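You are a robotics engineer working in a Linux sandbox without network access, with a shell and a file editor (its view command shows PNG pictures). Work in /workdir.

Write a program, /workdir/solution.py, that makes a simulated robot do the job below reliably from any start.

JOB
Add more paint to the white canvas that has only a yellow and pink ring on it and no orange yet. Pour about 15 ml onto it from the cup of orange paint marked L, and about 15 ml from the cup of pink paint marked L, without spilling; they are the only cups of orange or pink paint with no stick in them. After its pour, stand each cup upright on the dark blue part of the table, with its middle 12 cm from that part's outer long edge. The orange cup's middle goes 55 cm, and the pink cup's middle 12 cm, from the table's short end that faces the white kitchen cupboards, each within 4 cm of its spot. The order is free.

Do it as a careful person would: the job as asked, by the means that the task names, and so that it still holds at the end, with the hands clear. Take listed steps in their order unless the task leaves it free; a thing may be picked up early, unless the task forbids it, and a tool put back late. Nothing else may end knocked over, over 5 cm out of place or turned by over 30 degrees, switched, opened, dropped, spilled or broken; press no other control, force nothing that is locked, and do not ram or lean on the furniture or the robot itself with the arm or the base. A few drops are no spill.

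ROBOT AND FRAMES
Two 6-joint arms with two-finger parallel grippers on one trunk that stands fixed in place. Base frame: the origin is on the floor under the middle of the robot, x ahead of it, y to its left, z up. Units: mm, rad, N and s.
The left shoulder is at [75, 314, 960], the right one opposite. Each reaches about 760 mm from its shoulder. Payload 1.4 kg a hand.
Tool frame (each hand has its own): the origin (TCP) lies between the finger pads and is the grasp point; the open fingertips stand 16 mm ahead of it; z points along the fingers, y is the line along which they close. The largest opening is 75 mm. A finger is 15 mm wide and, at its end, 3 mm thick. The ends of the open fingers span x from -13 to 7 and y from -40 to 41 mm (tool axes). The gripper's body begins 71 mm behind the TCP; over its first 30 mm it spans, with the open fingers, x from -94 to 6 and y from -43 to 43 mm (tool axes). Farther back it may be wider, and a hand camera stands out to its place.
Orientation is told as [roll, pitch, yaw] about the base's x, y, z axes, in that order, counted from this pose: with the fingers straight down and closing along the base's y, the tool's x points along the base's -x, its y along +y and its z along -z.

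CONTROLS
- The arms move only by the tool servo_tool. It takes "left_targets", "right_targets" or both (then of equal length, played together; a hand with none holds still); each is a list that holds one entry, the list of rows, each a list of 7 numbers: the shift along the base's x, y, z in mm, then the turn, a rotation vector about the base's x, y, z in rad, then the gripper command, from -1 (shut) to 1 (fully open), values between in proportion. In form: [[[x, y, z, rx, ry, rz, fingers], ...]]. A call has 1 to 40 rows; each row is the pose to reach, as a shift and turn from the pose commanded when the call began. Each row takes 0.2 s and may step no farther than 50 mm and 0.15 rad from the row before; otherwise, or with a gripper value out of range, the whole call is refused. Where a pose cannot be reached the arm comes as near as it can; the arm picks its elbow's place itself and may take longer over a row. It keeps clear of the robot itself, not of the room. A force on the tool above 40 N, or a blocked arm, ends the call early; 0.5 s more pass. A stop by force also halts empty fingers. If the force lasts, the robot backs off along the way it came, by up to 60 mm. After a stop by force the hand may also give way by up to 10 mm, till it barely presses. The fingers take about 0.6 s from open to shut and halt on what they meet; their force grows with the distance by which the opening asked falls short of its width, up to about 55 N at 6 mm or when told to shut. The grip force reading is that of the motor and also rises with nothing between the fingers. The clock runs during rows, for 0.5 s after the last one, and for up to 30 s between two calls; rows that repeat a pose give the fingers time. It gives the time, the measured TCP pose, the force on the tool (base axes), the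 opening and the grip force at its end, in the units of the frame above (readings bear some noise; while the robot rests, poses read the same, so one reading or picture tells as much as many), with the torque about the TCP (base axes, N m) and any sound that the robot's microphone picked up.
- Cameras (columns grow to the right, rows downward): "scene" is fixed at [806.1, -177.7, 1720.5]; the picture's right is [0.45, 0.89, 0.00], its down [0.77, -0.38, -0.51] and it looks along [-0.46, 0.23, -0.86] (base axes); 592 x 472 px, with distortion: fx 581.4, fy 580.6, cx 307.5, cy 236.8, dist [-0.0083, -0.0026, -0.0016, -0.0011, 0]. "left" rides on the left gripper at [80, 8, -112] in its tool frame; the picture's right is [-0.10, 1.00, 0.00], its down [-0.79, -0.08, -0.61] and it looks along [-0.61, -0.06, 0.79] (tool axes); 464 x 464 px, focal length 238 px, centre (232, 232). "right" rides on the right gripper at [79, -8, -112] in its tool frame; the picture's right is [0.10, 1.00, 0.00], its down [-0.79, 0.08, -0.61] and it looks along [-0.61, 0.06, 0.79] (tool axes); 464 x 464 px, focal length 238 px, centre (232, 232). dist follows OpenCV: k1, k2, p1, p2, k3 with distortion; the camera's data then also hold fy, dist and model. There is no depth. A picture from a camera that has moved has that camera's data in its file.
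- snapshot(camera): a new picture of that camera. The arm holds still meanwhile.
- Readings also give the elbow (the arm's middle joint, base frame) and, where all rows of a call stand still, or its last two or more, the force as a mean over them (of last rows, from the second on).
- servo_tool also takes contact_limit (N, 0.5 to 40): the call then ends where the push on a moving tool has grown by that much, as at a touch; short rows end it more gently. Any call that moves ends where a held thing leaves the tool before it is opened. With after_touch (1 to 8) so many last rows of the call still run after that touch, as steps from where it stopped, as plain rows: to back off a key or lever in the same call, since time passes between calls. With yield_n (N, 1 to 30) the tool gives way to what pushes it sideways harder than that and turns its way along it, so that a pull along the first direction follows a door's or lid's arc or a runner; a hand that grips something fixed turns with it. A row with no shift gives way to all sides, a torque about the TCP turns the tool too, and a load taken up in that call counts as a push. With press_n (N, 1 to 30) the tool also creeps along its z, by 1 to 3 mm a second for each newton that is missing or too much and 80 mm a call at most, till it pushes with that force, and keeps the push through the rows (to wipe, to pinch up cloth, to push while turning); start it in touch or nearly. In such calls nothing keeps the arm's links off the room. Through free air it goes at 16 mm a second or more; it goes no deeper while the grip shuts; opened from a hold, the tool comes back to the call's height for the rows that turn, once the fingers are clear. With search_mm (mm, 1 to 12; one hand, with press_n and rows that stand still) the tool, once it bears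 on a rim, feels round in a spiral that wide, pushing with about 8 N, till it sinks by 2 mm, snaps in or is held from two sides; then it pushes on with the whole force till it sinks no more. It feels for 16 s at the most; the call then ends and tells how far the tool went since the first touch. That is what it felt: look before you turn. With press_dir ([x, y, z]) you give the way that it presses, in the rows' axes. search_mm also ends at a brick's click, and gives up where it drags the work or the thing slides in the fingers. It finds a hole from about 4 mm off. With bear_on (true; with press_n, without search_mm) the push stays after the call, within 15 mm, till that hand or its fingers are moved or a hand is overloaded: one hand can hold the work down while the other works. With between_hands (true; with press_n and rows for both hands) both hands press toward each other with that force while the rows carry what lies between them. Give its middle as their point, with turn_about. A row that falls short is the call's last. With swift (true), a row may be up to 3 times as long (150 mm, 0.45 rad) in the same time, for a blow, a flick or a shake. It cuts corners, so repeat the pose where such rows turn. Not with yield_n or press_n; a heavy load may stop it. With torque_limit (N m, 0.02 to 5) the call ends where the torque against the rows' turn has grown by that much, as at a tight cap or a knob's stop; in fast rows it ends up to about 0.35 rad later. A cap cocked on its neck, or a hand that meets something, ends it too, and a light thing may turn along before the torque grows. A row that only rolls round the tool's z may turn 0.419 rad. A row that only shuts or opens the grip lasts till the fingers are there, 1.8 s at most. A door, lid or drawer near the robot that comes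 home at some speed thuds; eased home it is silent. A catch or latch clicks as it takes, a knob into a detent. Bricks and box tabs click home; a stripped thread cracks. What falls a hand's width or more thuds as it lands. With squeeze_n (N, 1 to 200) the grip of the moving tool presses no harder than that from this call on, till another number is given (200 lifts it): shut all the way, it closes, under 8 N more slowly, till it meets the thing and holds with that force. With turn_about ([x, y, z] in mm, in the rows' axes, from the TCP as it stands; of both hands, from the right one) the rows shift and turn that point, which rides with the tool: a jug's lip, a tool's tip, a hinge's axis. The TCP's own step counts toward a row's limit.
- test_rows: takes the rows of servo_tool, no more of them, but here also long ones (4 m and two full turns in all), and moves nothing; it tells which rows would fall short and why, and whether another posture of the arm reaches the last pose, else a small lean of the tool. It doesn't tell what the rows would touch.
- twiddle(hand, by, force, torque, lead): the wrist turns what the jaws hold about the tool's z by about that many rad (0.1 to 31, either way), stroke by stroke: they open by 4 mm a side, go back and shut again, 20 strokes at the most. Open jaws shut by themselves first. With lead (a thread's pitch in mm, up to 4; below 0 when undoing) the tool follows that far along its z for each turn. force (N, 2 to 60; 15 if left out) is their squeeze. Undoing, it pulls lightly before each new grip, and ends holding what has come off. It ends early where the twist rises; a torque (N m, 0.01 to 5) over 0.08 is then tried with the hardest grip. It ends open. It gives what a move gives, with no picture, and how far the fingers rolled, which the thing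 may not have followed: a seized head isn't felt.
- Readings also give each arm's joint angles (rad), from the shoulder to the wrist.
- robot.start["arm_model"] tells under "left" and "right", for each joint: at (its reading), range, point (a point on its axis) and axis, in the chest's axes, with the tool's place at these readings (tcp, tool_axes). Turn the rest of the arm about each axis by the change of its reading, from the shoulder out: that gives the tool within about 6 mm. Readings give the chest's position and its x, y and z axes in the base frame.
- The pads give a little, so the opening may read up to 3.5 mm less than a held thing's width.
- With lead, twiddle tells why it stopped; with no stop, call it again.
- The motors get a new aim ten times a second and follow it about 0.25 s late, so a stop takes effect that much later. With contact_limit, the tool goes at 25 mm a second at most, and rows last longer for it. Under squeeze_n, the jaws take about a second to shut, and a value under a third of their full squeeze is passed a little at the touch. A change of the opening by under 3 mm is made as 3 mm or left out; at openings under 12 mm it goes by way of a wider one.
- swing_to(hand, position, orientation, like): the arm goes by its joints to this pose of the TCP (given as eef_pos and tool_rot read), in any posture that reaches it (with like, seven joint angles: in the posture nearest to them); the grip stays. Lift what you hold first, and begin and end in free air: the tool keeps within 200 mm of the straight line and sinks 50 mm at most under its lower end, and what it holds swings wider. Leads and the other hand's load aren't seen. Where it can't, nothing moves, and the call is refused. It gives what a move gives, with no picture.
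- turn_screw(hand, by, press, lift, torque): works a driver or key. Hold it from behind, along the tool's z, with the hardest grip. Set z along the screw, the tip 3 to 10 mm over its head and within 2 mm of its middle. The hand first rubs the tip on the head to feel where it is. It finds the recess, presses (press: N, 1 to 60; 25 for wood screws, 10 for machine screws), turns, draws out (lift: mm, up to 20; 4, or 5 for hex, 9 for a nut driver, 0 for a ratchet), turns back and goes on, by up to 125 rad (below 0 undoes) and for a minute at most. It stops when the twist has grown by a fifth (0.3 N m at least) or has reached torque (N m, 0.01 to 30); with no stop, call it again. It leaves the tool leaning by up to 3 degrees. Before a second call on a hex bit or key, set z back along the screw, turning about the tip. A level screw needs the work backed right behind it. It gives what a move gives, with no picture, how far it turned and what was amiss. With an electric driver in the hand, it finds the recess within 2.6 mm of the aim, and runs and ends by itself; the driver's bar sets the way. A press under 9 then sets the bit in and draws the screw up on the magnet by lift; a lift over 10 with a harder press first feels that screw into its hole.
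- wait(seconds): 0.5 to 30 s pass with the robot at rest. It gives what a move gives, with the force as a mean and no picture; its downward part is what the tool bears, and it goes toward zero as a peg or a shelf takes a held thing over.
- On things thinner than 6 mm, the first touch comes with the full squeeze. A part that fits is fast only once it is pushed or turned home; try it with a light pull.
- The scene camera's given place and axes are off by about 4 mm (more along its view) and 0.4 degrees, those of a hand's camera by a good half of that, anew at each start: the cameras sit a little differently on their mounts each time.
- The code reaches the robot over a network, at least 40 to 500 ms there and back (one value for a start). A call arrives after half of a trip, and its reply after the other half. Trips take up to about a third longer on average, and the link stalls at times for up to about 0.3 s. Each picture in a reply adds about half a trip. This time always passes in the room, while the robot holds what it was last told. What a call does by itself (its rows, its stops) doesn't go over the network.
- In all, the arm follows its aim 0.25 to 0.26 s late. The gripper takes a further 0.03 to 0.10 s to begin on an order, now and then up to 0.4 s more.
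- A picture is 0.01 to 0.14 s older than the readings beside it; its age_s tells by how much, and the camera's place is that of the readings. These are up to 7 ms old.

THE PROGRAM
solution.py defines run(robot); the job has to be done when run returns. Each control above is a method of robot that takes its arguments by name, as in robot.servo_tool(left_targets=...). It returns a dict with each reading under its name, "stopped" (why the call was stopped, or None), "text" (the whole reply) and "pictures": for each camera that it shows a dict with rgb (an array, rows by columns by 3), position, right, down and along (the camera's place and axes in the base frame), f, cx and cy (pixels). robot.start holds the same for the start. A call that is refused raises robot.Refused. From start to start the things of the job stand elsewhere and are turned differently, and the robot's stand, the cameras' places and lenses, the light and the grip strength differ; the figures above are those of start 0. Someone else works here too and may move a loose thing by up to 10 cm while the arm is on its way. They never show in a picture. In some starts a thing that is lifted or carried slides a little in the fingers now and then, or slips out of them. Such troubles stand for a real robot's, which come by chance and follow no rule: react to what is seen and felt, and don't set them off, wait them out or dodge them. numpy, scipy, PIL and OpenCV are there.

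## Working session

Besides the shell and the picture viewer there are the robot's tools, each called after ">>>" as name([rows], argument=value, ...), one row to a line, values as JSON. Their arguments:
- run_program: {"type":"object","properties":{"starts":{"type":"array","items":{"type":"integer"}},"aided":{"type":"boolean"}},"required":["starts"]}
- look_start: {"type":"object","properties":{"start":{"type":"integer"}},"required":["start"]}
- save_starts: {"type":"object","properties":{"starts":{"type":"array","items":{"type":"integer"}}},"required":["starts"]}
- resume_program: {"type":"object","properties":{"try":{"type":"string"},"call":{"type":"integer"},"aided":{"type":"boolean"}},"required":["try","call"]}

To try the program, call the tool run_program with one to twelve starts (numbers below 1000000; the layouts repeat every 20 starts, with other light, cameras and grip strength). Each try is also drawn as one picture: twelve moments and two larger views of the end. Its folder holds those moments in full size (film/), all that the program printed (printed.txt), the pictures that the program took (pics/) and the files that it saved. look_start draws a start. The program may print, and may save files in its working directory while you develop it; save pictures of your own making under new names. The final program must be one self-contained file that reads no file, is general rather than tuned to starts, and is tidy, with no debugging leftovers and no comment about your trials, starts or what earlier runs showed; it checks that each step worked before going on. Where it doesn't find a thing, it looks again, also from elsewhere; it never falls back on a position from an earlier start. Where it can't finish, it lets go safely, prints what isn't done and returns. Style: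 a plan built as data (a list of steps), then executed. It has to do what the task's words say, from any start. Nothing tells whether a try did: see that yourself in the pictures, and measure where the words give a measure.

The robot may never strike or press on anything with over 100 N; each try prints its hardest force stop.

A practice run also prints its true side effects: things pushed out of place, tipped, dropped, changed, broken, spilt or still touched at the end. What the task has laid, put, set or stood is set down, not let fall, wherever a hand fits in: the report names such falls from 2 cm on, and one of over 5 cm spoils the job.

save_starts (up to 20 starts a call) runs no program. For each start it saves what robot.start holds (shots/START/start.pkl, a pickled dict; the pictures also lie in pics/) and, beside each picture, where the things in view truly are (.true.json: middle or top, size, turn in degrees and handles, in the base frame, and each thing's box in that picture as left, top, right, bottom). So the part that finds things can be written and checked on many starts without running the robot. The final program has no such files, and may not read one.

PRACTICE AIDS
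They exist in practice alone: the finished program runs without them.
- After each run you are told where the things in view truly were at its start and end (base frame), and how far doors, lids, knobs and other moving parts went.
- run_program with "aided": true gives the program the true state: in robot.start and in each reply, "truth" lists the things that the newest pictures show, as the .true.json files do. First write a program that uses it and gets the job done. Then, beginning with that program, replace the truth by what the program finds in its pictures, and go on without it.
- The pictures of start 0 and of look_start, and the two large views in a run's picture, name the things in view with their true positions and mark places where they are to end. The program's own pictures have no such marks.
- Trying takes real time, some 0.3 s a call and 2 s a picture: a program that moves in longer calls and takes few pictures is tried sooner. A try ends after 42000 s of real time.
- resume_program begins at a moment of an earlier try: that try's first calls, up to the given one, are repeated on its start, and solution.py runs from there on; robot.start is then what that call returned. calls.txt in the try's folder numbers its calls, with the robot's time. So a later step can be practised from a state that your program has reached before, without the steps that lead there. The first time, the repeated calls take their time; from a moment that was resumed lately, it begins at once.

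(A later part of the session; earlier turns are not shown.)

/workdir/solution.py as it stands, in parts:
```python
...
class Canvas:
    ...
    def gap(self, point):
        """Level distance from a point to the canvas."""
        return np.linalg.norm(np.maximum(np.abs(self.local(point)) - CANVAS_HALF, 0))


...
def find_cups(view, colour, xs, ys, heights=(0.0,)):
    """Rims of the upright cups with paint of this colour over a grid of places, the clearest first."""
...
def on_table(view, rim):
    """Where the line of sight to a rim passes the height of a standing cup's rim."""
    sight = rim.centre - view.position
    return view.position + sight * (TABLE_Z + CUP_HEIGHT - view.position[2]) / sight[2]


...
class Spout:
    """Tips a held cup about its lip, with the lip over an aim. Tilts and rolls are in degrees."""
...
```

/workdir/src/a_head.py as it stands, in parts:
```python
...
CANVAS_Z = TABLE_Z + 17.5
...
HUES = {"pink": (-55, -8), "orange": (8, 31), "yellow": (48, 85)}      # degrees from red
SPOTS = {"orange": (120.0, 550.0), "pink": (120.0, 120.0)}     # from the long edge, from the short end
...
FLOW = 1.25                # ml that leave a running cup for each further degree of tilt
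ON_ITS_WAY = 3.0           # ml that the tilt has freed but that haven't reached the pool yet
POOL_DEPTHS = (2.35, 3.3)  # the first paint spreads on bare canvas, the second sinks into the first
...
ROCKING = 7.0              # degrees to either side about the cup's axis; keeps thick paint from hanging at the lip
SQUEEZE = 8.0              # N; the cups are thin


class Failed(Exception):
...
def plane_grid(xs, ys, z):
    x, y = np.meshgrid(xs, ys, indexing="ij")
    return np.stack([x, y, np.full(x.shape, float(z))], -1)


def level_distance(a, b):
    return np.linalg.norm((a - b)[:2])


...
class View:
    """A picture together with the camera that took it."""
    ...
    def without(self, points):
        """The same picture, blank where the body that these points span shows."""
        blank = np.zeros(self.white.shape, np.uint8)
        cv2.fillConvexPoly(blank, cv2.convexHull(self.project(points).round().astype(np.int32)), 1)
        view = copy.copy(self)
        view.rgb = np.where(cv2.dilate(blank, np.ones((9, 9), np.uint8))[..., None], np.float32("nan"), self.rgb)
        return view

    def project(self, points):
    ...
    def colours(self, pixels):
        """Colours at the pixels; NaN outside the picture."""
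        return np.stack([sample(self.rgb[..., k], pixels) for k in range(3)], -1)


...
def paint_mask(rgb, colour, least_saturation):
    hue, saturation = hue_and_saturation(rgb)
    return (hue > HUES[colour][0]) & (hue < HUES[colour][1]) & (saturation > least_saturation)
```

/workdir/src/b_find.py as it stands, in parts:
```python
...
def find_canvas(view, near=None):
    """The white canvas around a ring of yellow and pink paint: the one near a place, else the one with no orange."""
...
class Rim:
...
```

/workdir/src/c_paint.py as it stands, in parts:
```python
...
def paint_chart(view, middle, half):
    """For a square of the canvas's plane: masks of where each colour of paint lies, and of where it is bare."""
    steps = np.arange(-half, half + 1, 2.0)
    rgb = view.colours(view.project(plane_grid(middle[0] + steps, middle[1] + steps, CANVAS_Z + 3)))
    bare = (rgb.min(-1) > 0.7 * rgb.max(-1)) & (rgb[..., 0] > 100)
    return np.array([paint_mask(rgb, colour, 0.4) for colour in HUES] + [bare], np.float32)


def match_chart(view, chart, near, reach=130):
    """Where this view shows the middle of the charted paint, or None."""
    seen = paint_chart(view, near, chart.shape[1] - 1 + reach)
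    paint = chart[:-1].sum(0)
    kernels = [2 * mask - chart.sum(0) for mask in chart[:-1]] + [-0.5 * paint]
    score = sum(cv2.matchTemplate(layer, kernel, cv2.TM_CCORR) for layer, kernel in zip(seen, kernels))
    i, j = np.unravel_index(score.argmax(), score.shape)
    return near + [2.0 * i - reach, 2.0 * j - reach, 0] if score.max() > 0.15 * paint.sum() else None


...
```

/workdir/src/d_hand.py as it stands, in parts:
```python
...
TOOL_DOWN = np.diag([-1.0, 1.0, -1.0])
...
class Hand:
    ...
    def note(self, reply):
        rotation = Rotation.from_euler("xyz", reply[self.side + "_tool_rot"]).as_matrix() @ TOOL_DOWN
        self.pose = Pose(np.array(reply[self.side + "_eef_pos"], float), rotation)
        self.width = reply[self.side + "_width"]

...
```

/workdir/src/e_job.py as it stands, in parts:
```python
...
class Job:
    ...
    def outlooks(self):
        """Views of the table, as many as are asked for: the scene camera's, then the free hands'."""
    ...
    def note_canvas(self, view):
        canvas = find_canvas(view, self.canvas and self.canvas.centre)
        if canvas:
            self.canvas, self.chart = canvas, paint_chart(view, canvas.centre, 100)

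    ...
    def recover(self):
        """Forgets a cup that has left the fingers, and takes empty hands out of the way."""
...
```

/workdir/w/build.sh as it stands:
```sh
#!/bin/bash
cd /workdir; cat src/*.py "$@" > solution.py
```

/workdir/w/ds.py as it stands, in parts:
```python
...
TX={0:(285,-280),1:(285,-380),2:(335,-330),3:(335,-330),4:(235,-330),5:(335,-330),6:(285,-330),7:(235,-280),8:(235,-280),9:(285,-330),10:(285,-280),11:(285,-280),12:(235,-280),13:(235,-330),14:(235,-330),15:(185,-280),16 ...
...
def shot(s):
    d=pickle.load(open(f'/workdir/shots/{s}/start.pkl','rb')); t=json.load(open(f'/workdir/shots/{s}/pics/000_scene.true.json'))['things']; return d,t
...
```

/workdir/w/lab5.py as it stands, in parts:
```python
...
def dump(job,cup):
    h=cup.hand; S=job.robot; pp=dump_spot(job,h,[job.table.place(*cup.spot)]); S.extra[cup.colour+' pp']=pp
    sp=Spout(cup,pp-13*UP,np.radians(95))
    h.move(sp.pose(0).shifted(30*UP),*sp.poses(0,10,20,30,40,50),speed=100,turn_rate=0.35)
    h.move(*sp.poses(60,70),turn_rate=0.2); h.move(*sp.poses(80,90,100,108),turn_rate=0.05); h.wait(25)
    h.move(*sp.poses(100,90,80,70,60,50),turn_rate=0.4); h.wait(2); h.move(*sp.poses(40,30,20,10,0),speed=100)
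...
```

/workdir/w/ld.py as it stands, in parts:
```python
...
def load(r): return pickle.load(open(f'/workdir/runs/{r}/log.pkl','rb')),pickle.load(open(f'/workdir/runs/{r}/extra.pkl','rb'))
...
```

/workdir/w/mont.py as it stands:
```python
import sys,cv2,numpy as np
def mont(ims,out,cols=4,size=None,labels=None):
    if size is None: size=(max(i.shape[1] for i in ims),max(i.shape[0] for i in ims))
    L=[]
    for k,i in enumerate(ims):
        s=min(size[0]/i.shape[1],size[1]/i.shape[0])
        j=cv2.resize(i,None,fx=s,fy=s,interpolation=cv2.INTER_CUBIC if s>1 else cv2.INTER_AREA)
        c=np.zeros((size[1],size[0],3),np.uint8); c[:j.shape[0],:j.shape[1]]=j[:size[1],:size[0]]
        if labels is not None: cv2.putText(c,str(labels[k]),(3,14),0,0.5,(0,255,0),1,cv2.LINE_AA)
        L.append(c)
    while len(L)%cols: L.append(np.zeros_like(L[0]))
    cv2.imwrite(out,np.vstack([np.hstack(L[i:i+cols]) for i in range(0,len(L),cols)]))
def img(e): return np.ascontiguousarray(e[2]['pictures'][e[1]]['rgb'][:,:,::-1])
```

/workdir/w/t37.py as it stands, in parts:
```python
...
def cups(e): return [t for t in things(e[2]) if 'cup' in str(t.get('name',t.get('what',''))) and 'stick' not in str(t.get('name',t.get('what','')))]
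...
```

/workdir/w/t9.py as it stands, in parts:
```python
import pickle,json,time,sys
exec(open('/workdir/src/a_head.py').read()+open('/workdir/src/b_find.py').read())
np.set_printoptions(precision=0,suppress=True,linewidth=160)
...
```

```bash
cd /workdir && cat src/e_job.py; cat w/lab5.py; cat w/flag.py
```

```text
# ---------------------------------------------------------------- the job

class Job:
    def __init__(self, robot):
        self.robot = robot
        self.hands = [Hand(robot, side) for side in ("left", "right")]
        self.cups = {colour: Cup(colour, spot) for colour, spot in SPOTS.items()}
        self.table = self.canvas = self.chart = None

    # ---- looking

    def free_hands(self):
        busy = [cup.hand for cup in self.cups.values() if cup.hold]
        return [hand for hand in self.hands if hand not in busy]

    def withdraw(self):
        for hand in self.free_hands():
            hand.rest()

    def outlooks(self):
        """Views of the table, as many as are asked for: the scene camera's, then the free hands'."""
        self.withdraw()
        yield View(self.robot.snapshot(camera="scene")["pictures"]["scene"])
        for hand in self.free_hands():
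            for yaw, lean in ((0.0, 12), (-0.4 * hand.outward, 28)):
                hand.move(hand.rise(), hand.with_eye_at(hand.pivot + [130, 0, TABLE_Z + 350], yaw, lean))
                yield hand.look()
            hand.rest()

    def note_canvas(self, view):
        canvas = find_canvas(view, self.canvas and self.canvas.centre)
        if canvas:
            self.canvas, self.chart = canvas, paint_chart(view, canvas.centre, 100)

    def survey(self):
        views = []
        for view in self.outlooks():
            views.append(view)
            self.table = self.table or find_table(views)
            if not self.canvas:
                self.note_canvas(view)
            if self.table and self.canvas:
                return
        raise Failed("the canvas isn't seen" if self.table else "the table's corner isn't seen")

    def locate(self, cup):
        """The rim of the cup of this colour that has no stick, as the hand that is to take it sees it.

        Also gives the places at which the scene camera sees cups of that colour.
        """
        def unlikeness(place):
            doubt = 150 * sum(level_distance(place, other) < 50 for other in cup.in_vain)
            if cup.stood is not None:
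                return doubt + level_distance(place, cup.stood)
            return doubt + self.table.distances(place)[0]

        places = in_scene = []
        for count, view in enumerate(self.outlooks()):
            if count == 0:
                self.note_canvas(view)
            rims = find_cups(view, cup.colour, np.arange(200, 800, 2.0), np.arange(-480, 600, 2.0))
            places = places + [place for place in (on_table(view, rim) for rim in rims) if self.canvas.gap(place) > 0
                               and all(level_distance(place, other) > 50 for other in places)]
            if count == 0:
                in_scene = places
            if places and not cup.in_vain:
                break
        if not places:
            raise Failed(f"no {cup.colour} cup is seen")
        place, spot = min(places, key=unlikeness), self.table.place(*cup.spot)
        cup.hand = min(self.hands, key=lambda hand: max(hand.radius(place), hand.radius(spot)))
        sightings = self.inspect(cup, place)
        if len(sightings) < 2 or has_stick(sightings):
            cup.in_vain.append(place)
            raise Failed(f"no {cup.colour} cup without a stick stands where one was seen")
        return sightings[-1][1], in_scene

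    def inspect(self, cup, place, rounds=3):
        """Close views, from both sides and then head on, of the cup at or near a place, each with its rim."""
        hand, sightings, steps = cup.hand, [], np.arange(-130, 131, 2.0)
        for swing in np.array([-0.5, 0.5, 0.0]) - 0.2 * (len(cup.in_vain) % 3):
            yaw = hand.bearing(place) + hand.outward * swing
            poses = (hand.with_eye_at(place - back * heading(yaw) + up * UP, yaw, lean)
                     for back, up, lean in ((120, 138, 30), (160, 128, 36), (200, 120, 42), (80, 150, 20)))
            pose = next(filter(hand.reaches, poses), None)
            if pose is None:
                continue
            hand.move(hand.rise(), pose)
            view = hand.look()
            rims = find_cups(view, cup.colour, place[0] + steps, place[1] + steps, (-10, 0, 10, 20))
            rim = min(rims, key=lambda rim: level_distance(rim.centre, place), default=None)
            if rim is None or level_distance(rim.centre, place) > 135:
                continue
            if level_distance(rim.centre, place) > 45:
                return self.inspect(cup, rim.centre, rounds - 1) if rounds > 1 else []
            sightings.append((view, fit_rim(view, rim, 0.2)))
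            place = rim.centre
        return sightings

    # ---- picking up

    def pick_up(self, cup):
        if cup.hold:
            return
        rim, in_scene = self.locate(cup)
        hand = cup.hand

        def grasp(yaw, lean):
            upright = turn(np.cross(UP, rim.axis))
            return Pose(rim.centre - upright @ (21 * UP + 4 * heading(yaw)), upright @ reaching(yaw, lean))

        ways = [(yaw, lean) for lean in (50, 58) for yaw in hand.approaches(rim.centre)]
        way = next((way for way in ways if hand.has_room(grasp(*way))), None)
        if way is None:
            raise Failed(f"the {cup.colour} cup is out of reach")
        hand.move(grasp(*way).drawn_back(55).shifted(70 * UP), speed=100)
        for distance in (55, 30):
            hand.move(grasp(*way).drawn_back(distance), speed=60, within=4)
            rim = fit_standing(hand.look(), rim)
            if rim.support < 0.66:
                raise Failed(f"the {cup.colour} cup no longer stands before the fingers")
        hand.move(grasp(*way).drawn_back(26), grasp(*way), speed=50, within=3)
        hand.grip(-1.0, squeeze_n=SQUEEZE)
        cup.stood = rim.centre
        cup.held_at(rim)
        cup.check_hold()
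        cup.stood = cup.rim().centre
        cup.trim = next(((cup.stood - place) * [1, 1, 0] for place in in_scene
                         if level_distance(cup.stood, place) < 35), np.zeros(3))
        hand.move(hand.pose.shifted(55 * UP), speed=60)
        cup.check_hold()

    # ---- pouring

    def pour(self, cup):
        if cup.poured:
            raise Failed(f"the pour broke off after about {cup.poured:.0f} ml")
        self.pick_up(cup)
        hand, helper = cup.hand, self.free_hands()[0]
        spouts = (Spout(cup, self.canvas.centre, swing) for swing in np.radians((97, 112, 82)))
        spout = next((spout for spout in spouts if hand.reaches(*spout.poses(0, 25, 50, 70, 86))), None)
        if spout is None:
            raise Failed("the canvas is out of reach")
        try:
            hand.move(hand.rise(spout.pose(0).position[2] - 10), *spout.poses(0, 10, 20, 30, 40, 50),
                      speed=100, turn_rate=0.35)
            self.take_aim(cup, spout)
            gauge = self.set_watch(helper, cup, spout)
            self.meter(helper, cup, spout, gauge)
        finally:
            spout.tip_back()
        helper.rest()

    def take_aim(self, cup, spout):
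        """Brings the lip over the middle of the paint as the pouring hand's own camera sees it."""
        for _ in range(4):
            view = cup.check_hold()
            middle = match_chart(view.without(cup.rim().body()), self.chart, spout.aim)
            if middle is None:
                raise Failed("the ring isn't seen under the cup")
            change, spout.aim = level_distance(middle, spout.aim), middle
            cup.hand.move(spout.pose(50), speed=60, within=5)
            if change < 12:
                return
        raise Failed("the cup doesn't settle over the ring")

    def set_watch(self, helper, cup, spout):
        """Places the other hand's camera where it sees under the cup, and gives a gauge for its pictures."""
        for swing in np.radians((48, 38, 58, 28)):
            yaw = spout.bearing(90) + cup.hand.outward * swing
            pose = helper.with_eye_at(spout.aim - 275 * heading(yaw) + 185 * UP, yaw, 34)
            if not helper.reaches(pose):
                continue
            helper.move(helper.rise(), pose)
            self.take_aim(cup, spout)
            cup.hand.move(spout.pose(DRY_TILT, ROCKING), turn_rate=0.15)
            view = helper.look()
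            canvas = find_canvas(view, spout.aim)
            view = canvas and aligned(view, canvas)
            if view:
                if level_distance(canvas.centre, self.canvas.centre) > 50:
                    self.canvas = canvas
                return Gauge(view, canvas, cup.colour)
            cup.hand.move(spout.pose(50))
        raise Failed("the other hand gets no view of the canvas")

    def meter(self, helper, cup, spout, gauge):
        """Tips till the growing pool has told at which tilt the flow began, then on to the tilt that gives the dose."""
        depth = POOL_DEPTHS[sum(other.poured > 0 for other in self.cups.values())]
        tilt, last_tilt, slid = DRY_TILT, BLIND_TILT, 0.0
        width, counted, onsets = 0.0, 22.0, []
        while tilt < last_tilt - 0.1 or slid < -1:
            step = np.clip(last_tilt - tilt, 0.0, 1.0 if width else 2.0)
            slid = spout.tip(tilt, step)
            tilt += step + max(slid, 0.0)
            if len(onsets) < 3:
                width = gauge.width(helper.look())
            if width > counted + 2:
                counted = width
                onsets.append(tilt - (ON_ITS_WAY + np.pi / 4 * width ** 2 * depth / 1000) / FLOW)
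                full = np.median(onsets) + DOSE / FLOW
                last_tilt = full if len(onsets) == 3 else max(last_tilt, full)
            if onsets:
                cup.poured = FLOW * (tilt - np.median(onsets))
        if len(onsets) < 3:
            cup.poured = max(cup.poured, 1.0)
            raise Failed("too little paint is seen to arrive")
        print(f"Poured about {cup.poured:.0f} ml of {cup.colour} paint.")

    # ---- setting down

    def free_spot(self, cup):
        """The cup's spot, or a place close to it if the canvas has come too near."""
        steps = np.arange(-20, 21, 4.0)
        shifts = plane_grid(steps, steps, 0).reshape(-1, 3)
        spot = self.table.place(*cup.spot) + cup.trim
        spot = spot + min(shifts, key=lambda shift: np.linalg.norm(shift) - 3 * min(self.canvas.gap(spot + shift), 40))
        if self.canvas.gap(spot) < 28:
            raise Failed(f"the canvas covers the {cup.colour} cup's spot")
        return spot

    def stand(self, cup):
        self.pick_up(cup)
        self.set_down(cup, self.free_spot(cup))

    def set_down(self, cup, place):
        hand, goal = cup.hand, np.array([place[0], place[1], cup.stood[2]])

        def over(yaw, height):
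            rotation = turn((yaw - hand.pose.yaw()) * UP) @ hand.pose.rotation
            rotation = turn(np.cross(rotation @ cup.hold.axis, UP)) @ rotation
            return Pose(goal + height * UP - rotation @ cup.hold.centre, rotation)

        yaw = next((yaw for yaw in hand.approaches(goal) if hand.has_room(over(yaw, 0))), None)
        if yaw is None:
            raise Failed("the place is out of reach")
        hand.move(hand.rise(over(yaw, 90).position[2]), over(yaw, 90), over(yaw, 35), speed=100)
        cup.check_hold()
        hand.move(over(yaw, 14), speed=40, within=4)
        hand.play([hand.pose.shifted(-depth * UP) for depth in range(2, 29, 2)], contact_limit=4)
        cup.check_hold()
        if cup.rim().centre[2] > goal[2] + 8:
            hand.move(over(yaw, 2), speed=25)
        cup.hold, cup.stood = None, goal
        hand.let_go()
        hand.rest()

    def miss(self, cup):
        """How far the standing cup is from its spot."""
        spot, steps = self.table.place(*cup.spot), np.arange(-130, 131, 2.0)
        view = next(self.outlooks())
        places = [on_table(view, rim) for rim in find_cups(view, cup.colour, spot[0] + steps, spot[1] + steps)]
        places = [place for place in places if self.canvas.gap(place) > 15]
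        if not places:
            places = [rim.centre - cup.trim for _, rim in self.inspect(cup, spot + CUP_HEIGHT * UP)[-1:]]
        if not places:
            raise Failed(f"the {cup.colour} cup isn't seen standing on its spot")
        return (min(places, key=lambda place: level_distance(place, spot)) - spot) * [1, 1, 0]

    def confirm(self, cup):
        """Sees that the cup stands on its spot, and stands it anew if it is well off."""
        if cup.hold:
            self.stand(cup)
        miss = self.miss(cup)
        if np.linalg.norm(miss) > 25:
            self.stand(cup)
            miss = self.miss(cup)
        if np.linalg.norm(miss) > 36:
            raise Failed(f"the {cup.colour} cup stands {np.linalg.norm(miss):.0f} mm off its spot")
        print(f"The {cup.colour} cup stands {np.linalg.norm(miss):.0f} mm from its spot.")

    # ---- when a step fails

    def recover(self):
        """Forgets a cup that has left the fingers, and takes empty hands out of the way."""
        for hand in self.hands:
            hand.wait(0.5)
        for cup in self.cups.values():
            if cup.hold and cup.hand.width < 35:
                cup.hold = None
        for hand in self.free_hands():
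            if hand.fingers < 1 or hand.pose.position[2] < TABLE_Z + 110:
                hand.let_go()
            hand.rest()

    def put_back(self, cup):
        """Stands a cup that is still held where it came from."""
        if cup.hold:
            self.set_down(cup, cup.stood)


# ---------------------------------------------------------------- the plan

@dataclass
class Step:
    title: str
    action: Callable
    colour: str = None
    needs: "Step" = None           # an earlier step without which this one is left out


def make_plan():
    survey = Step("find the table and the canvas", Job.survey)
    plan, checks = [survey], []
    for colour in SPOTS:
        pick_up = Step(f"pick up the {colour} cup", Job.pick_up, colour, survey)
        stand = Step(f"stand the {colour} cup on its spot", Job.stand, colour, pick_up)
        plan += [pick_up,
                 Step(f"pour the {colour} paint", Job.pour, colour, pick_up),
                 stand,
                 Step(f"free the hand of the {colour} cup", Job.put_back, colour)]
        checks.append(Step(f"check the {colour} cup's place", Job.confirm, colour, stand))
    clearing = [Step(f"let go of the {colour} cup", Job.put_back, colour) for colour in SPOTS]
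    return plan + checks + clearing + [Step("draw the hands clear", Job.withdraw)]


def attempt(job, step, tries=4):
    """Runs a step, recovering and trying again where it fails; says whether it was done."""
    arguments = [job.cups[step.colour]] if step.colour else []
    for count in range(tries + 1):
        try:
            if count:
                job.recover()
            if count < tries:
                step.action(job, *arguments)
                return True
        except (Failed, job.robot.Refused, ValueError) as trouble:
            print(f"Trying to {step.title}: {trouble}")
    return False


def run(robot):
    job, undone = Job(robot), []
    for step in make_plan():
        if step.needs in undone or not attempt(job, step):
            undone.append(step)
    print("Not done: " + "; ".join(step.title for step in undone) + "." if undone else "The job is done.")


# ======== lab
import pickle,sys
np.set_printoptions(precision=1,suppress=True,linewidth=160)
class Spy:
    def __init__(s,r):
        s.r=r; s.start=r.start; s.Refused=r.Refused; s.last=r.start; s.log=[]; s.extra={}; s.moves=[]
    def tag(s):
        f=sys._getframe(); names=[]; col=''
        while f:
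            if f.f_code.co_name in dir(Job)+['dump','levels','check_hold','tip','tip_back'] and not f.f_code.co_name.startswith('__'): names.append(f.f_code.co_name)
            c=f.f_locals.get('cup')
            if isinstance(c,Cup): col=c.colour
            f=f.f_back
        return col+' '+'/'.join(names[::-1])
    def snapshot(s,camera):
        r=s.r.snapshot(camera=camera)
        s.log.append((s.tag(),camera,r,{k:v for k,v in s.last.items() if k not in('pictures','text','arm_model','truth')})); return r
    def _n(s,r):
        s.last=r; s.moves.append((s.tag(),{k:v for k,v in r.items() if k not in('pictures','truth')})); return r
    def servo_tool(s,**k): return s._n(s.r.servo_tool(**k))
    def wait(s,**k): return s._n(s.r.wait(**k))
    def test_rows(s,**k): return s.r.test_rows(**k)
    def save(s):
        pickle.dump(s.log,open('log.pkl','wb')); pickle.dump((s.extra,s.moves),open('extra.pkl','wb'))
def dump_spot(job,h,avoid):
    T,C=job.table,job.canvas
    g=plane_grid(np.arange(250,650,10.),np.arange(100,520,10.)*h.outward,TABLE_Z).reshape(-1,3)
    def sc(p):
        d=T.distances(p); r=h.radius(p)
        return min(d[0]+10,270-d[0],d[1]+10,C.gap(p),*[np.linalg.norm((p-a)[:2])-40 for a in avoid],75)-0.03*abs(r-450)-0.02*abs(p[1])-100*(r>540 or r<300)
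    return max(g,key=sc)
def dump(job,cup):
    h=cup.hand; S=job.robot; pp=dump_spot(job,h,[job.table.place(*cup.spot)]); S.extra[cup.colour+' pp']=pp
    sp=Spout(cup,pp-13*UP,np.radians(95))
    h.move(sp.pose(0).shifted(30*UP),*sp.poses(0,10,20,30,40,50),speed=100,turn_rate=0.35)
    h.move(*sp.poses(60,70),turn_rate=0.2); h.move(*sp.poses(80,90,100,108),turn_rate=0.05); h.wait(25)
    h.move(*sp.poses(100,90,80,70,60,50),turn_rate=0.4); h.wait(2); h.move(*sp.poses(40,30,20,10,0),speed=100)
_run,_pour,_meter,_set=run,Job.pour,Job.meter,Job.set_down
def pour(job,cup):
    if MODE!='total': _pour(job,cup)
    if MODE!='clean': dump(job,cup)
def meter(job,helper,cup,spout,gauge):
    S=job.robot; W=[]; w0=gauge.width; t0=spout.tip; T=[]
    def width(v): W.append(w0(v)); T[-1][3]=W[-1]; return W[-1]
    def tip(tilt,step):
        if T and T[-1][3]<0 and MODE!='clean': width(helper.look())
        slid=t0(tilt,step); T.append([tilt+step,slid,cup.poured,-1]); return slid
    gauge.width=width; spout.tip=tip; S.extra[cup.colour+' gauge']=(gauge.pixels,gauge.cast,gauge.old,W,spout.aim,cup.hold.centre,cup.hold.axis); S.extra['C']=(job.canvas.centre,job.canvas.yaw); S.extra[cup.colour+' steps']=T
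    _meter(job,helper,cup,spout,gauge)
    if MODE!='clean' and T[-1][3]<0: width(helper.look())
    print(' '.join('%.0f'%t[3]+('(%+.1f)'%t[1] if t[1] else '') for t in T if t[3]>0 or t[1]),'to %.1f'%T[-1][0],'trim',cup.trim[:2])
Job.pour,Job.meter=pour,meter
def run(robot):
    S=Spy(robot)
    try: _run(S)
    finally: S.save()
MODE='rest'
```

```bash
cd /workdir/w && cat ld.py ds.py t67.py; ls ../runs | tr '\n' ' '; ls ../runs/023_start13
```

```text
import sys,pickle,json,glob; sys.path.insert(0,'/workdir/w')
from mont import mont,img
exec(''.join(open(f).read() for f in sorted(glob.glob('/workdir/src/*.py'))))
np.set_printoptions(precision=1,suppress=True,linewidth=170)
def load(r): return pickle.load(open(f'/workdir/runs/{r}/log.pkl','rb')),pickle.load(open(f'/workdir/runs/{r}/extra.pkl','rb'))
def vw(e): return View(e[2]['pictures'][e[1]])
def get(L,tag,cam=None): return [e for e in L if e[0]==tag and (cam is None or e[1]==cam)]
def things(r):
    t=r.get('truth',[])
    return t['things'] if isinstance(t,dict) else t
def puddle(V,pp,col):
    g=plane_grid(pp[0]+np.arange(-90,90,.5),pp[1]+np.arange(-90,90,.5),802); rgb=np.nan_to_num(V.colours(V.project(g)))
    m=paint_mask(rgb,col,0.45); n,lb,st,_=cv2.connectedComponentsWithStats(m.astype(np.uint8))
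    if n<2: return 0,rgb
    k=1+st[1:,4].argmax(); hull=cv2.convexHull(np.argwhere(lb==k)[:,::-1].astype(np.int32)); c=hull[:,0].mean(0); M=cv2.moments(hull); c=np.array([M['m10'],M['m01']])/M['m00']
    r0=np.sqrt(M['m00']/np.pi); R=(rgb[...,0]/255)**1.0; rs=[]
    rr=np.arange(r0-14,r0+14,.25)
    for t in np.arange(0,2*np.pi,np.pi/36):
        p=map_coordinates(R,[c[1]+rr*np.sin(t),c[0]+rr*np.cos(t)],order=1); lo,hi=p[-12:].mean(),p[:20].mean()
        rs.append(rr[0]+0.25*np.clip((p-lo)/(hi-lo),0,1).sum() if hi-lo>0.3 else np.nan)
    rs=np.array(rs)/2; rs[np.abs(rs-np.nanmedian(rs))>5]=np.nan
    return np.pi*np.nanmean(rs**2),rgb
from ld import *
import os
TX={0:(285,-280),1:(285,-380),2:(335,-330),3:(335,-330),4:(235,-330),5:(335,-330),6:(285,-330),7:(235,-280),8:(235,-280),9:(285,-330),10:(285,-280),11:(285,-280),12:(235,-280),13:(235,-330),14:(235,-330),15:(185,-280),16:(335,-330),17:(285,-380),18:(335,-330),19:(285,-280)}
FIX=[((437,52),'pink'),((443,117),'yellow'),((435,203),'orange'),((447,380),'yellow'),((438,516),'pink'),((436,583),'yellow'),((446,669),'orange'),((443,771),'pink'),((471,838),'yellow')]
def shot(s):
    d=pickle.load(open(f'/workdir/shots/{s}/start.pkl','rb')); t=json.load(open(f'/workdir/shots/{s}/pics/000_scene.true.json'))['things']; return d,t
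def targets(s):
    t=shot(s%20)[1]; c=[np.array(x['centre']) for x in t if x['name']=='paint cup' and x['centre'][0]-TX[s%20][0]<400]
    assert len(c)==2,(s,c); c.sort(key=lambda p:-p[1]); return {'orange':c[0],'pink':c[1]}
def fixed(s): return [(np.array([TX[s%20][0]+p[0],TX[s%20][1]+p[1],837.]),c) for p,c in FIX]
def fit_at(V,p,span=24):
    st=np.arange(-span,span+1,2.); best=[]
    for h in (-20,-10,0,10,20):
        g=plane_grid(p[0]+st,p[1]+st,p[2]+34+h).reshape(-1,3); sc=rim_scores(V,g,UP); best.append((sc.max(),g[sc.argmax()]))
    sc,c=max(best,key=lambda b:b[0]); return sc,fit_rim(V,Rim(c,UP),0.05)
def inview(V,p,m=10):
    uv=V.project(np.concatenate([circle(p+34*UP,UP,33,12),circle(p-34*UP,UP,22,12)])); h,w=V.white.shape
    return (p-V.position)@V.axes[2]>50 and uv.min()>m and uv[:,0].max()<w-m and uv[:,1].max()<h-m
def build():
    D=[]
    for s in range(80):
        d,t=shot(s); V=View(d['pictures']['scene'])
        for p,c,stick in [(p,c,False) for c,p in targets(s).items()]+[(p,c,True) for p,c in fixed(s)]:
            if inview(V,p,2): sc,r=fit_at(V,p,16); D.append(dict(s=s,kind='scene',pic=d['pictures']['scene'],rim=(r.centre,r.axis,r.support),score=sc,col=c,stick=stick,p=p))
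    for r in sorted(os.listdir('/workdir/runs')):
        if r<'012' or not os.path.exists(f'/workdir/runs/{r}/log.pkl'): continue
        s=int(r.split('start')[1]); L,_=load(r)
        for e in L:
            if 'inspect' in e[0] and 'pick_up' in e[0]:
                V=vw(e); tr=[np.array(x['centre']) for x in things(e[2]) if x['name']=='paint cup' and x['tilt']<5]
                for p,c,stick in [(p,c,False) for c,p in targets(s).items() if any(level_distance(p,q)<5 for q in tr)]+[(p,c,True) for p,c in fixed(s)]:
                    if inview(V,p) and level_distance(p,V.position)<330: sc,rr=fit_at(V,p); D.append(dict(s=s,run=r,kind='hand',pic=e[2]['pictures'][e[1]],rim=(rr.centre,rr.axis,rr.support),score=sc,col=c,stick=stick,p=p))
    pickle.dump(D,open('/workdir/w/D.pkl','wb')); return D
if __name__=='__main__':
    D=build()
    for kind in ('scene','hand'):
        for st in (False,True):
            d=[x for x in D if x['kind']==kind and x['stick']==st]; print(kind,st,len(d),'score',np.percentile([x['score']*100 for x in d],[0,2,10,50]),'support',np.percentile([x['rim'][2]*100 for x in d],[0,2,10,50]))
from ds import *
L,(X,M)=load('023_start13'); sc=[e for e in L if e[1]=='scene']; V=vw(sc[1]); C=find_canvas(V); print(C); ch=paint_chart(V,C.centre,100)
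def show(c): 
    im=np.zeros(c.shape[1:]+(3,),np.uint8)
    for m,col in zip(c,((180,60,255),(0,128,255),(0,255,255),(200,200,200))): im[m>0]=col
    return im
e=[e for e in L if 'take_aim' in e[0] and e[0].startswith('orange')][0]; H=vw(e)
g=plane_grid(C.centre[0]+np.arange(-100,101,2.),C.centre[1]+np.arange(-100,101,2.),820)
mont([img(sc[1]),np.nan_to_num(V.colours(V.project(g)))[...,::-1].astype(np.uint8),show(ch),img(e),show(paint_chart(H,C.centre,230))],'o.png',5,(380,380),['scene','rect','chart','hand','seen'])
002_start10 003_start0 004_start0 005_start0 006_start0 007_start0 008_start1 008_start2 008_start3 009_start1 009_start2 009_start3 010_start4 010_start5 010_start6 010_start7 011_start10 011_start11 011_start8 011_start9 012_start12 012_start8 013_start10 013_start11 013_start13 013_start14 013_start15 013_start16 013_start17 013_start18 013_start19 013_start9 014_start10 014_start11 014_start12 014_start13 014_start14 014_start15 014_start16 014_start17 014_start18 014_start19 014_start8 014_start9 018_start24 018_start27 018_start28 018_start30 018_start31 018_start33 018_start35 018_start48 019_start10 020_start10 020_start12 020_start16 020_start17 020_start18 020_start19 021_start10 022_start10 022_start12 022_start15 022_start19 023_start13 023_start14 023_start16 023_start17 023_start18 023_start19 023_start8 023_start9 calls.txt
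extra.pkl
film
film.png
log.pkl
pics
printed.txt
solution.py
```

```bash
cd /workdir/w && python t67.py && cat mont.py
```

```text
Canvas(centre=array([376.5,  -6. , 817.5]), yaw=np.float64(1.4660765716752369))
import sys,cv2,numpy as np
def mont(ims,out,cols=4,size=None,labels=None):
    if size is None: size=(max(i.shape[1] for i in ims),max(i.shape[0] for i in ims))
    L=[]
    for k,i in enumerate(ims):
        s=min(size[0]/i.shape[1],size[1]/i.shape[0])
        j=cv2.resize(i,None,fx=s,fy=s,interpolation=cv2.INTER_CUBIC if s>1 else cv2.INTER_AREA)
        c=np.zeros((size[1],size[0],3),np.uint8); c[:j.shape[0],:j.shape[1]]=j[:size[1],:size[0]]
        if labels is not None: cv2.putText(c,str(labels[k]),(3,14),0,0.5,(0,255,0),1,cv2.LINE_AA)
        L.append(c)
    while len(L)%cols: L.append(np.zeros_like(L[0]))
    cv2.imwrite(out,np.vstack([np.hstack(L[i:i+cols]) for i in range(0,len(L),cols)]))
def img(e): return np.ascontiguousarray(e[2]['pictures'][e[1]]['rgb'][:,:,::-1])
```

View /workdir/w/o.png

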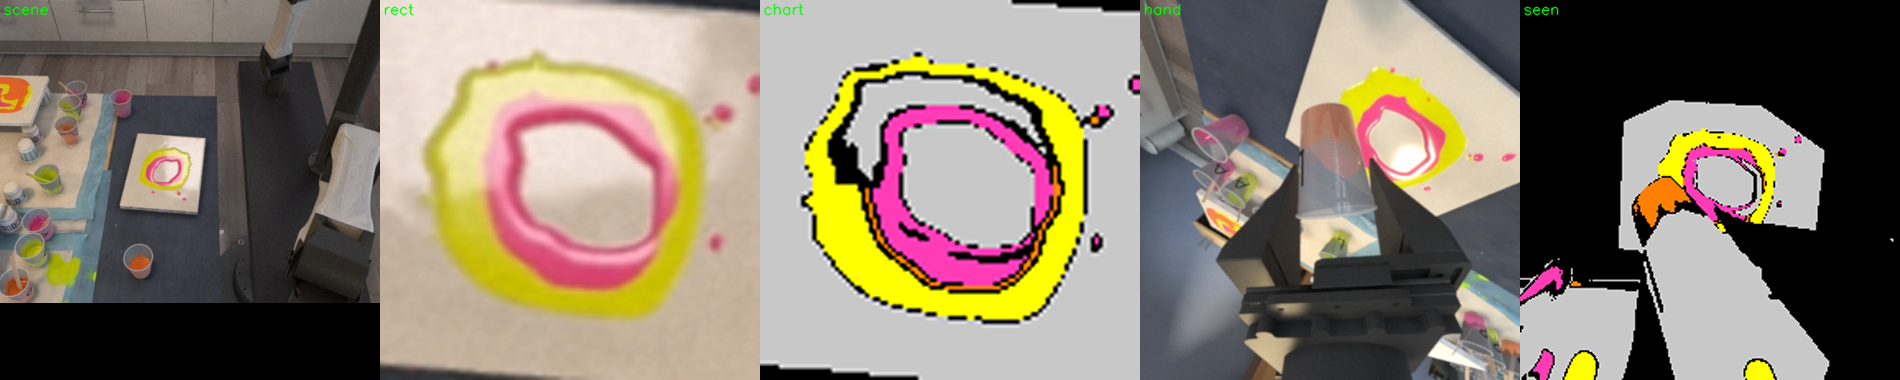

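```bash
cd /workdir/w && cat > t68.py <<'E'
from ds import *
import collections
for r in ['013_start13','014_start13','018_start33','020_start16','023_start13']:
    try: L,(X,M)=load(r)
    except Exception as ex: print(r,ex); continue
    print(r,collections.Counter((e[0],e[1]) for e in L).most_common(20), list(X.keys()))
E
python t68.py
```

```text
013_start13 [(('pink pour/pour/meter/meter', 'left'), 18), (('orange pour/pour/take_aim/check_hold', 'left'), 4), (('orange pick_up/locate/inspect', 'left'), 2), (('orange pick_up/check_hold', 'left'), 2), (('orange stand/set_down/check_hold', 'left'), 2), (('pink pick_up/check_hold', 'right'), 2), (('pink stand/set_down/check_hold', 'right'), 2), ((' survey/outlooks', 'scene'), 1), (('orange pick_up/locate/outlooks', 'scene'), 1), (('orange pick_up', 'left'), 1), (('pink pick_up/locate/outlooks', 'scene'), 1), (('pink pick_up/locate/inspect', 'right'), 1), (('pink pick_up', 'right'), 1), (('pink pour/pour/take_aim/check_hold', 'right'), 1), (('pink pour/pour/set_watch/take_aim/check_hold', 'right'), 1), (('pink pour/pour/set_watch', 'left'), 1), (('pink confirm/miss/outlooks', 'scene'), 1)] ['pink gauge', 'C', 'pink pp']
014_start13 [(('orange pick_up/locate/inspect', 'left'), 2), (('orange pick_up/check_hold', 'left'), 2), (('orange stand/set_down/check_hold', 'left'), 2), (('pink pick_up/check_hold', 'right'), 2), (('pink stand/set_down/check_hold', 'right'), 2), ((' survey/outlooks', 'scene'), 1), (('orange pick_up/locate/outlooks', 'scene'), 1), (('orange pick_up', 'left'), 1), (('pink pick_up/locate/outlooks', 'scene'), 1), (('pink pick_up/locate/inspect', 'right'), 1), (('pink pick_up', 'right'), 1), (('orange confirm/miss/outlooks', 'scene'), 1), (('pink confirm/miss/outlooks', 'scene'), 1)] ['orange pp', 'pink pp']
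018_start33 [((' ', 'left'), 12), ((' ', 'right'), 9), ((' ', 'scene'), 1), ((' survey/outlooks', 'scene'), 1)] ['rec']
020_start16 [(('pink pour/pour/meter/meter', 'left'), 22), (('orange pour/pour/meter/meter', 'right'), 18), (('orange pick_up/locate/inspect', 'left'), 3), (('pink pick_up/locate/inspect', 'right'), 3), (('orange pick_up', 'left'), 2), (('orange pick_up/check_hold', 'left'), 2), (('orange stand/set_down/check_hold', 'left'), 2), (('pink pick_up', 'right'), 2), (('pink pick_up/check_hold', 'right'), 2), (('pink pour/pour/take_aim/check_hold', 'right'), 2), (('pink stand/set_down/check_hold', 'right'), 2), ((' survey/outlooks', 'scene'), 1), (('orange pick_up/locate/outlooks', 'scene'), 1), (('orange pour/pour/take_aim/check_hold', 'left'), 1), (('orange pour/pour/set_watch/take_aim/check_hold', 'left'), 1), (('orange pour/pour/set_watch', 'right'), 1), (('pink pick_up/locate/outlooks', 'scene'), 1), (('pink pour/pour/set_watch/take_aim/check_hold', 'right'), 1), (('pink pour/pour/set_watch', 'left'), 1), (('orange confirm/miss/outlooks', 'scene'), 1)] ['orange gauge', 'C', 'orange pp', 'pink gauge', 'pink pp']
023_start13 [(('pink pour/pour/meter/meter/tip/tip/check_hold', 'right'), 13), (('pink pour/pour/meter/meter', 'left'), 7), (('pink pour/pour/meter/meter/tip', 'left'), 5), (('orange pour/pour/take_aim/check_hold', 'left'), 4), (('orange pick_up/locate/inspect', 'left'), 3), (('pink pick_up/locate/inspect', 'right'), 3), (('orange pick_up', 'left'), 2), (('orange pick_up/check_hold', 'left'), 2), (('orange stand/set_down/check_hold', 'left'), 2), (('pink pick_up', 'right'), 2), (('pink pick_up/check_hold', 'right'), 2), (('pink stand/set_down/check_hold', 'right'), 2), ((' survey/outlooks', 'scene'), 1), (('orange pick_up/locate/outlooks', 'scene'),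 1), (('pink pick_up/locate/outlooks', 'scene'), 1), (('pink pour/pour/take_aim/check_hold', 'right'), 1), (('pink pour/pour/set_watch/take_aim/check_hold', 'right'), 1), (('pink pour/pour/set_watch', 'left'), 1), (('pink pour/pour/meter', 'left'), 1), (('orange confirm/miss/outlooks', 'scene'), 1)] ['pink gauge', 'C', 'pink steps', 'pink pp']
```

```bash
cd /workdir/w && cat > t68.py <<'E'
from ds import *
HOLD={}
for r,c in (('023_start16','orange'),('023_start16','pink')):
    L,(X,M)=load(r); g=X[c+' gauge']; side=[e[1] for e in L if e[0].startswith(c) and 'take_aim' in e[0]][0]; HOLD[side]=(g[5],g[6])
D=[]
for r in sorted(os.listdir('/workdir/runs')):
    if r<'013' or not os.path.exists(f'/workdir/runs/{r}/log.pkl'): continue
    s=int(r.split('start')[1]); L,(X,M)=load(r)
    for c in ('orange','pink'):
        E=[e for e in L if e[0].startswith(c) and 'take_aim' in e[0]]
        sc=[e for e in L if e[0].startswith(c) and e[1]=='scene' and 'locate' in e[0]]
        if not E or not sc: continue
        for e in (E[0],E[-1]):
            side=e[1]; hold=X[c+' gauge'][5:7] if c+' gauge' in X and len(X[c+' gauge'])>6 else HOLD[side]
            R=Rotation.from_euler('xyz',e[3][side+'_tool_rot']).as_matrix()@TOOL_DOWN; P=np.array(e[3][side+'_eef_pos'])
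            body=Rim(P+R@hold[0],R@hold[1]).body()
            scenes=[sc[-1][2]['pictures']['scene']]
            if c=='orange' and not any('pink pour' in x[0] for x in L[:L.index(e)] if 0): scenes+=[shot(s%20+k)[0]['pictures']['scene'] for k in (0,20,40,60)]
            D.append(dict(r=r,c=c,pic=e[2]['pictures'][side],body=body,scenes=scenes))
pickle.dump(D,open('A.pkl','wb')); print(len(D))
E
python t68.py
```

```text
104
```

```bash
cd /workdir/w && cat > t69.py <<'E'
from ds import *
D=pickle.load(open('A.pkl','rb'))
if not os.path.exists('A2.pkl'):
    cache={}
    for d in D:
        d['C']=[]
        for p in d['scenes']:
            key=p['rgb'][::37,::41].tobytes()
            if key not in cache:
                s=int(d['r'].split('start')[1]); t=[x for x in shot(s%20)[1] if 'canvas' in x['name'] and x['centre'][0]-TX[s%20][0]<300]
                C=find_canvas(View(p),np.array(t[0]['centre'])); cache[key]=C and (C.centre,C.yaw)
            d['C'].append(cache[key])
    pickle.dump(D,open('A2.pkl','wb'))
D=pickle.load(open('A2.pkl','rb'))
def chart2(view,middle,half,lo):
    steps = np.arange(-half, half + 1, 2.0)
    rgb = view.colours(view.project(plane_grid(middle[0] + steps, middle[1] + steps, CANVAS_Z + 3)))
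    masks=[paint_mask(rgb, colour, 0.45 if colour=='orange' else lo) for colour in HUES]
    bare = (rgb.min(-1) > 0.7 * rgb.max(-1)) & (rgb[..., 0] > 100) & ~np.any(masks,0)
    return np.array(masks + [bare], np.float32)
def m_old(view,sv,c):
    chart=paint_chart(sv,c,100); seen = paint_chart(view, c, 230); paint = chart[:-1].sum(0)
    kernels = [2 * mask - chart.sum(0) for mask in chart[:-1]] + [-0.5 * paint]
    return sum(cv2.matchTemplate(l, k, cv2.TM_CCORR) for l, k in zip(seen, kernels))/paint.sum()
def mk(lo,wb,wp):
    def m(view,sv,c):
        chart=chart2(sv,c,100,lo); seen = chart2(view, c, 230,lo); paint = chart[:-1].sum(0)
        kernels = [2 * mask - paint - wb*chart[-1] for mask in chart[:-1]] + [-wp * paint]
        return sum(cv2.matchTemplate(l, k, cv2.TM_CCORR) for l, k in zip(seen, kernels))/paint.sum()
    return m
MS={'old':m_old,'.25 .5 .5':mk(.25,.5,.5),'.2 .5 .5':mk(.2,.5,.5),'.2 1 .5':mk(.2,1,.5),'.17 .5 .5':mk(.17,.5,.5),'.4 .3 .3':mk(.4,.3,.3)}
R={k:[] for k in MS}; names=[]
for d in D:
    V=View(d['pic']).without(d['body'])
    for n,(p,C) in enumerate(zip(d['scenes'],d['C'])):
        if C is None: print('no canvas',d['r'],n); continue
        sv=View(p); names.append((d['r'],d['c'],n))
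        for k,m in MS.items():
            sc=m(V,sv,C[0]); i,j=np.unravel_index(sc.argmax(),sc.shape); ii,jj=np.indices(sc.shape); far=np.hypot(ii-i,jj-j)>15
            R[k].append((sc.max(),sc[far].max(),2.*i-130,2.*j-130))
R={k:np.array(v) for k,v in R.items()}; ref=np.median([v[:,2:] for v in R.values()],0)
np.set_printoptions(precision=2)
for k,v in R.items():
    e=np.linalg.norm(v[:,2:]-ref,axis=1); print(k,'score',np.percentile(v[:,0],[0,1,5,50]),'second',np.percentile(v[:,1],[50,95,100]),'margin',np.percentile(v[:,0]-v[:,1],[0,1,5]),'dev',np.percentile(e,[50,95,100]),[names[i] for i in np.argsort(v[:,0])[:3]])
print(len(names),np.abs(ref).max(0))
E
time python t69.py
```

```text
old score [0.03 0.13 0.23 0.36] second [-0.03  0.    0.02] margin [0.01 0.2  0.28] dev [0.   2.   2.83] [('013_start13', 'orange', 0), ('023_start13', 'orange', 0), ('013_start13', 'orange', 0)]
.25 .5 .5 score [0.18 0.24 0.27 0.37] second [-0.02  0.    0.08] margin [0.14 0.27 0.3 ] dev [0.   1.   2.24] [('013_start13', 'orange', 0), ('013_start17', 'orange', 4), ('020_start17', 'orange', 4)]
.2 .5 .5 score [0.18 0.24 0.27 0.37] second [-0.02  0.    0.08] margin [0.14 0.27 0.3 ] dev [0. 1. 2.] [('013_start13', 'orange', 0), ('013_start17', 'orange', 4), ('020_start17', 'orange', 4)]
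.2 1 .5 score [0.16 0.23 0.26 0.36] second [-0.03  0.    0.05] margin [0.13 0.27 0.3 ] dev [0. 1. 2.] [('013_start13', 'orange', 0), ('013_start17', 'orange', 4), ('020_start17', 'orange', 4)]
.17 .5 .5 score [0.18 0.24 0.26 0.37] second [-0.02  0.    0.08] margin [0.14 0.27 0.3 ] dev [0.   2.   2.24] [('013_start13', 'orange', 0), ('013_start17', 'orange', 4), ('023_start19', 'orange', 1)]
.4 .3 .3 score [0.12 0.23 0.3  0.39] second [-0.01  0.01  0.09] margin [0.08 0.24 0.31] dev [0.   2.   8.25] [('013_start13', 'orange', 0), ('013_start17', 'orange', 4), ('013_start13', 'orange', 0)]
320 [28. 34.]
real	0m50.995s
user	0m50.533s
sys	0m0.644s
```

```bash
cd /workdir && cp -r src w/src_023 && python - <<'E'
import re
def sub(f,a,b):
    s=open(f).read(); assert s.count(a)==1,(f,a,s.count(a)); open(f,'w').write(s.replace(a,b))
sub('src/a_head.py','ON_ITS_WAY = 3.0 ','ON_ITS_WAY = 1.9 ')
sub('src/c_paint.py','''    bare = (rgb.min(-1) > 0.7 * rgb.max(-1)) & (rgb[..., 0] > 100)
    return np.array([paint_mask(rgb, colour, 0.4) for colour in HUES] + [bare], np.float32)
''','''    # Glare pales the paint, while warm light gives the bare canvas a tinge of orange.
    masks = [paint_mask(rgb, colour, 0.45 if colour == "orange" else 0.22) for colour in HUES]
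    bare = (rgb.min(-1) > 0.7 * rgb.max(-1)) & (rgb[..., 0] > 100) & ~np.any(masks, 0)
    return np.array(masks + [bare], np.float32)
''')
sub('src/c_paint.py','''    paint = chart[:-1].sum(0)
    kernels = [2 * mask - chart.sum(0) for mask in chart[:-1]] + [-0.5 * paint]
''','''    paint, bare = chart[:-1].sum(0), chart[-1]
    kernels = [2 * mask - paint - 0.5 * bare for mask in chart[:-1]] + [-0.5 * paint]
''')
sub('src/c_paint.py','score.max() > 0.15 * paint.sum()','score.max() > 0.1 * paint.sum()')
sub('src/e_job.py','''        self.table = self.canvas = self.chart = None
''','''        self.table = self.canvas = self.chart = None
        self.retry = 0             # how often the present step has failed; each new try looks from elsewhere
''')
sub('src/e_job.py','''        places = in_scene = []
        for count, view in enumerate(self.outlooks()):
            if count == 0:
                self.note_canvas(view)
            rims = find_cups(view, cup.colour, np.arange(200, 800, 2.0), np.arange(-480, 600, 2.0))
            places = places + [place for place in (on_table(view, rim) for rim in rims) if self.canvas.gap(place) > 0
                               and all(level_distance(place, other) > 50 for other in places)]
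            if count == 0:
                in_scene = places
            if places and not cup.in_vain:
                break
        if not places:
''','''        def places_in(view):
            rims = find_cups(view, cup.colour, np.arange(200, 800, 2.0), np.arange(-480, 600, 2.0))
            return [place for place in (on_table(view, rim) for rim in rims) if self.canvas.gap(place) > 0]

        views = self.outlooks()
        scene = next(views)
        self.note_canvas(scene)
        in_scene = places_in(scene)
        places = list(in_scene)
        if cup.in_vain or not places:
            for view in views:
                places += [place for place in places_in(view)
                           if all(level_distance(place, other) > 50 for other in places)]
        if not places:
''')
sub('src/e_job.py','- 0.2 * (len(cup.in_vain) % 3):','- 0.2 * (self.retry % 3):')
sub('src/e_job.py','''        spouts = (Spout(cup, self.canvas.centre, swing) for swing in np.radians((97, 112, 82)))
''','''        spouts = (Spout(cup, self.canvas.centre, swing) for swing in np.roll(np.radians((97, 112, 82)), -self.retry))
''')
s=open('src/e_job.py').read()
s=s[:s.index('@dataclass\nclass Step:')]+'''@dataclass
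class Step:
    title: str
    action: Callable
    colour: str = None
    needs: "Step" = None           # an earlier step without which this one is left out
    otherwise: "Step" = None       # what leaves things safe if this one fails


def make_plan():
    survey = Step("find the table and the canvas", Job.survey)
    plan, checks = [survey], []
    for colour in SPOTS:
        put_back = Step(f"put the {colour} cup back", Job.put_back, colour)
        pick_up = Step(f"pick up the {colour} cup", Job.pick_up, colour, survey, put_back)
        pour = Step(f"pour the {colour} paint", Job.pour, colour, pick_up)
        stand = Step(f"stand the {colour} cup on its spot", Job.stand, colour, pick_up, put_back)
        plan += [pick_up, pour, stand]
        checks.append(Step(f"check the {colour} cup's place", Job.confirm, colour, stand, put_back))
    return plan + checks + [Step("draw the hands clear", Job.withdraw)]


def attempt(job, step):
    """Runs a step, recovering and trying again where it fails; says whether it was done."""
    arguments = [job.cups[step.colour]] if step.colour else []
    for job.retry in range(TRIES + 1):
        try:
            if job.retry:
                job.recover()
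            if job.retry < TRIES:
                step.action(job, *arguments)
                return True
        except (Failed, job.robot.Refused, ValueError) as trouble:
            print(f"Trying to {step.title}: {trouble}")
    if step.otherwise:
        attempt(job, step.otherwise)
    return False


def run(robot):
    job, undone = Job(robot), []
    for step in make_plan():
        if step.needs in undone or not attempt(job, step):
            undone.append(step)
    print("Not done: " + "; ".join(step.title for step in undone) + "." if undone else "The job is done.")
'''
open('src/e_job.py','w').write(s)
sub('src/a_head.py','''SQUEEZE = 8.0              # N; the cups are thin
''','''SQUEEZE = 8.0              # N; the cups are thin
TRIES = 5                  # for each step
''')
E
grep -n "in_vain" src/*.py; python -m pyflakes --version 2>&1 | head -1; w/build.sh && python -c "import solution" && awk 'length>120' solution.py
```

```text
src/d_hand.py:144:    in_vain: list = field(default_factory=list)                        # places where it was sought and not found
src/e_job.py:55:            doubt = 150 * sum(level_distance(place, other) < 50 for other in cup.in_vain)
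src/e_job.py:69:        if cup.in_vain or not places:
src/e_job.py:79:            cup.in_vain.append(place)
python3.13: No module named pyflakes
```

```bash
cd /workdir && python - <<'E'
s=open('src/e_job.py').read()
a=s.index('def attempt(job, step):'); b=s.index('def run(robot):')
s=s[:a]+'''def attempt(job, step):
    """Runs a step, recovering and trying again where it fails; says whether it was done."""
    for retry in range(TRIES):
        job.retry = retry
        if step.works(job):
            return True
        Step("get the empty hands clear", Job.recover).works(job)
    if step.otherwise:
        attempt(job, step.otherwise)
    return False


'''+s[b:]
s=s.replace('''    otherwise: "Step" = None       # what leaves things safe if this one fails
''','''    otherwise: "Step" = None       # what leaves things safe if this one fails

    def works(self, job):
        cups = [job.cups[self.colour]] if self.colour else []
        try:
            self.action(job, *cups)
        except (Failed, job.robot.Refused, ValueError) as trouble:
            print(f"Trying to {self.title}: {trouble}")
            return False
        return True
''')
open('src/e_job.py','w').write(s)
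E
echo "MODE='rest'" > w/flag.py; w/build.sh w/lab5.py w/flag.py && python -c "import solution; print([s.title for s in solution.make_plan()])"; cat w/t65.py
```

```text
['find the table and the canvas', 'pick up the orange cup', 'pour the orange paint', 'stand the orange cup on its spot', 'pick up the pink cup', 'pour the pink paint', 'stand the pink cup on its spot', "check the orange cup's place", "check the pink cup's place", 'draw the hands clear']
exec(open('t45.py').read().split("if __name__")[0])
import sys
TOT={8:(np.nan,31.2),9:(27.3,30.2),10:(29.5,27.3),11:(np.nan,26.3),12:(29.4,26.9),13:(28,30.7),14:(np.nan,27.5),15:(28.4,29.0),16:(28.7,26.6),17:(27.9,27.2),18:(26.9,26.9),19:(28.0,31.6)}
for r in sorted(os.listdir('/workdir/runs')):
    if r[:3] in sys.argv[1:]:
        s=int(r.split('start')[1]); a=areas(r); L,(X,M)=load(r); out=[]
        for k,col in enumerate(SPOTS):
            tl=[x['tilt'] for e in L if e[0].startswith(col) and 'meter' in e[0] for x in things(e[2]) if x['name']=='paint cup' and x['tilt']>30]
            rest=vol(a[col]) if col in a else np.nan; tot=TOT.get(s,(np.nan,)*2)[k]
            out.append('%s rest %.1f poured %.1f | max tilt %.0f -> %.1f'%(col[0],rest,tot-rest,max(tl,default=0),tot-(14.6-1.25*(max(tl,default=0)-77))))
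        print(r,'  ;  '.join(out))
```

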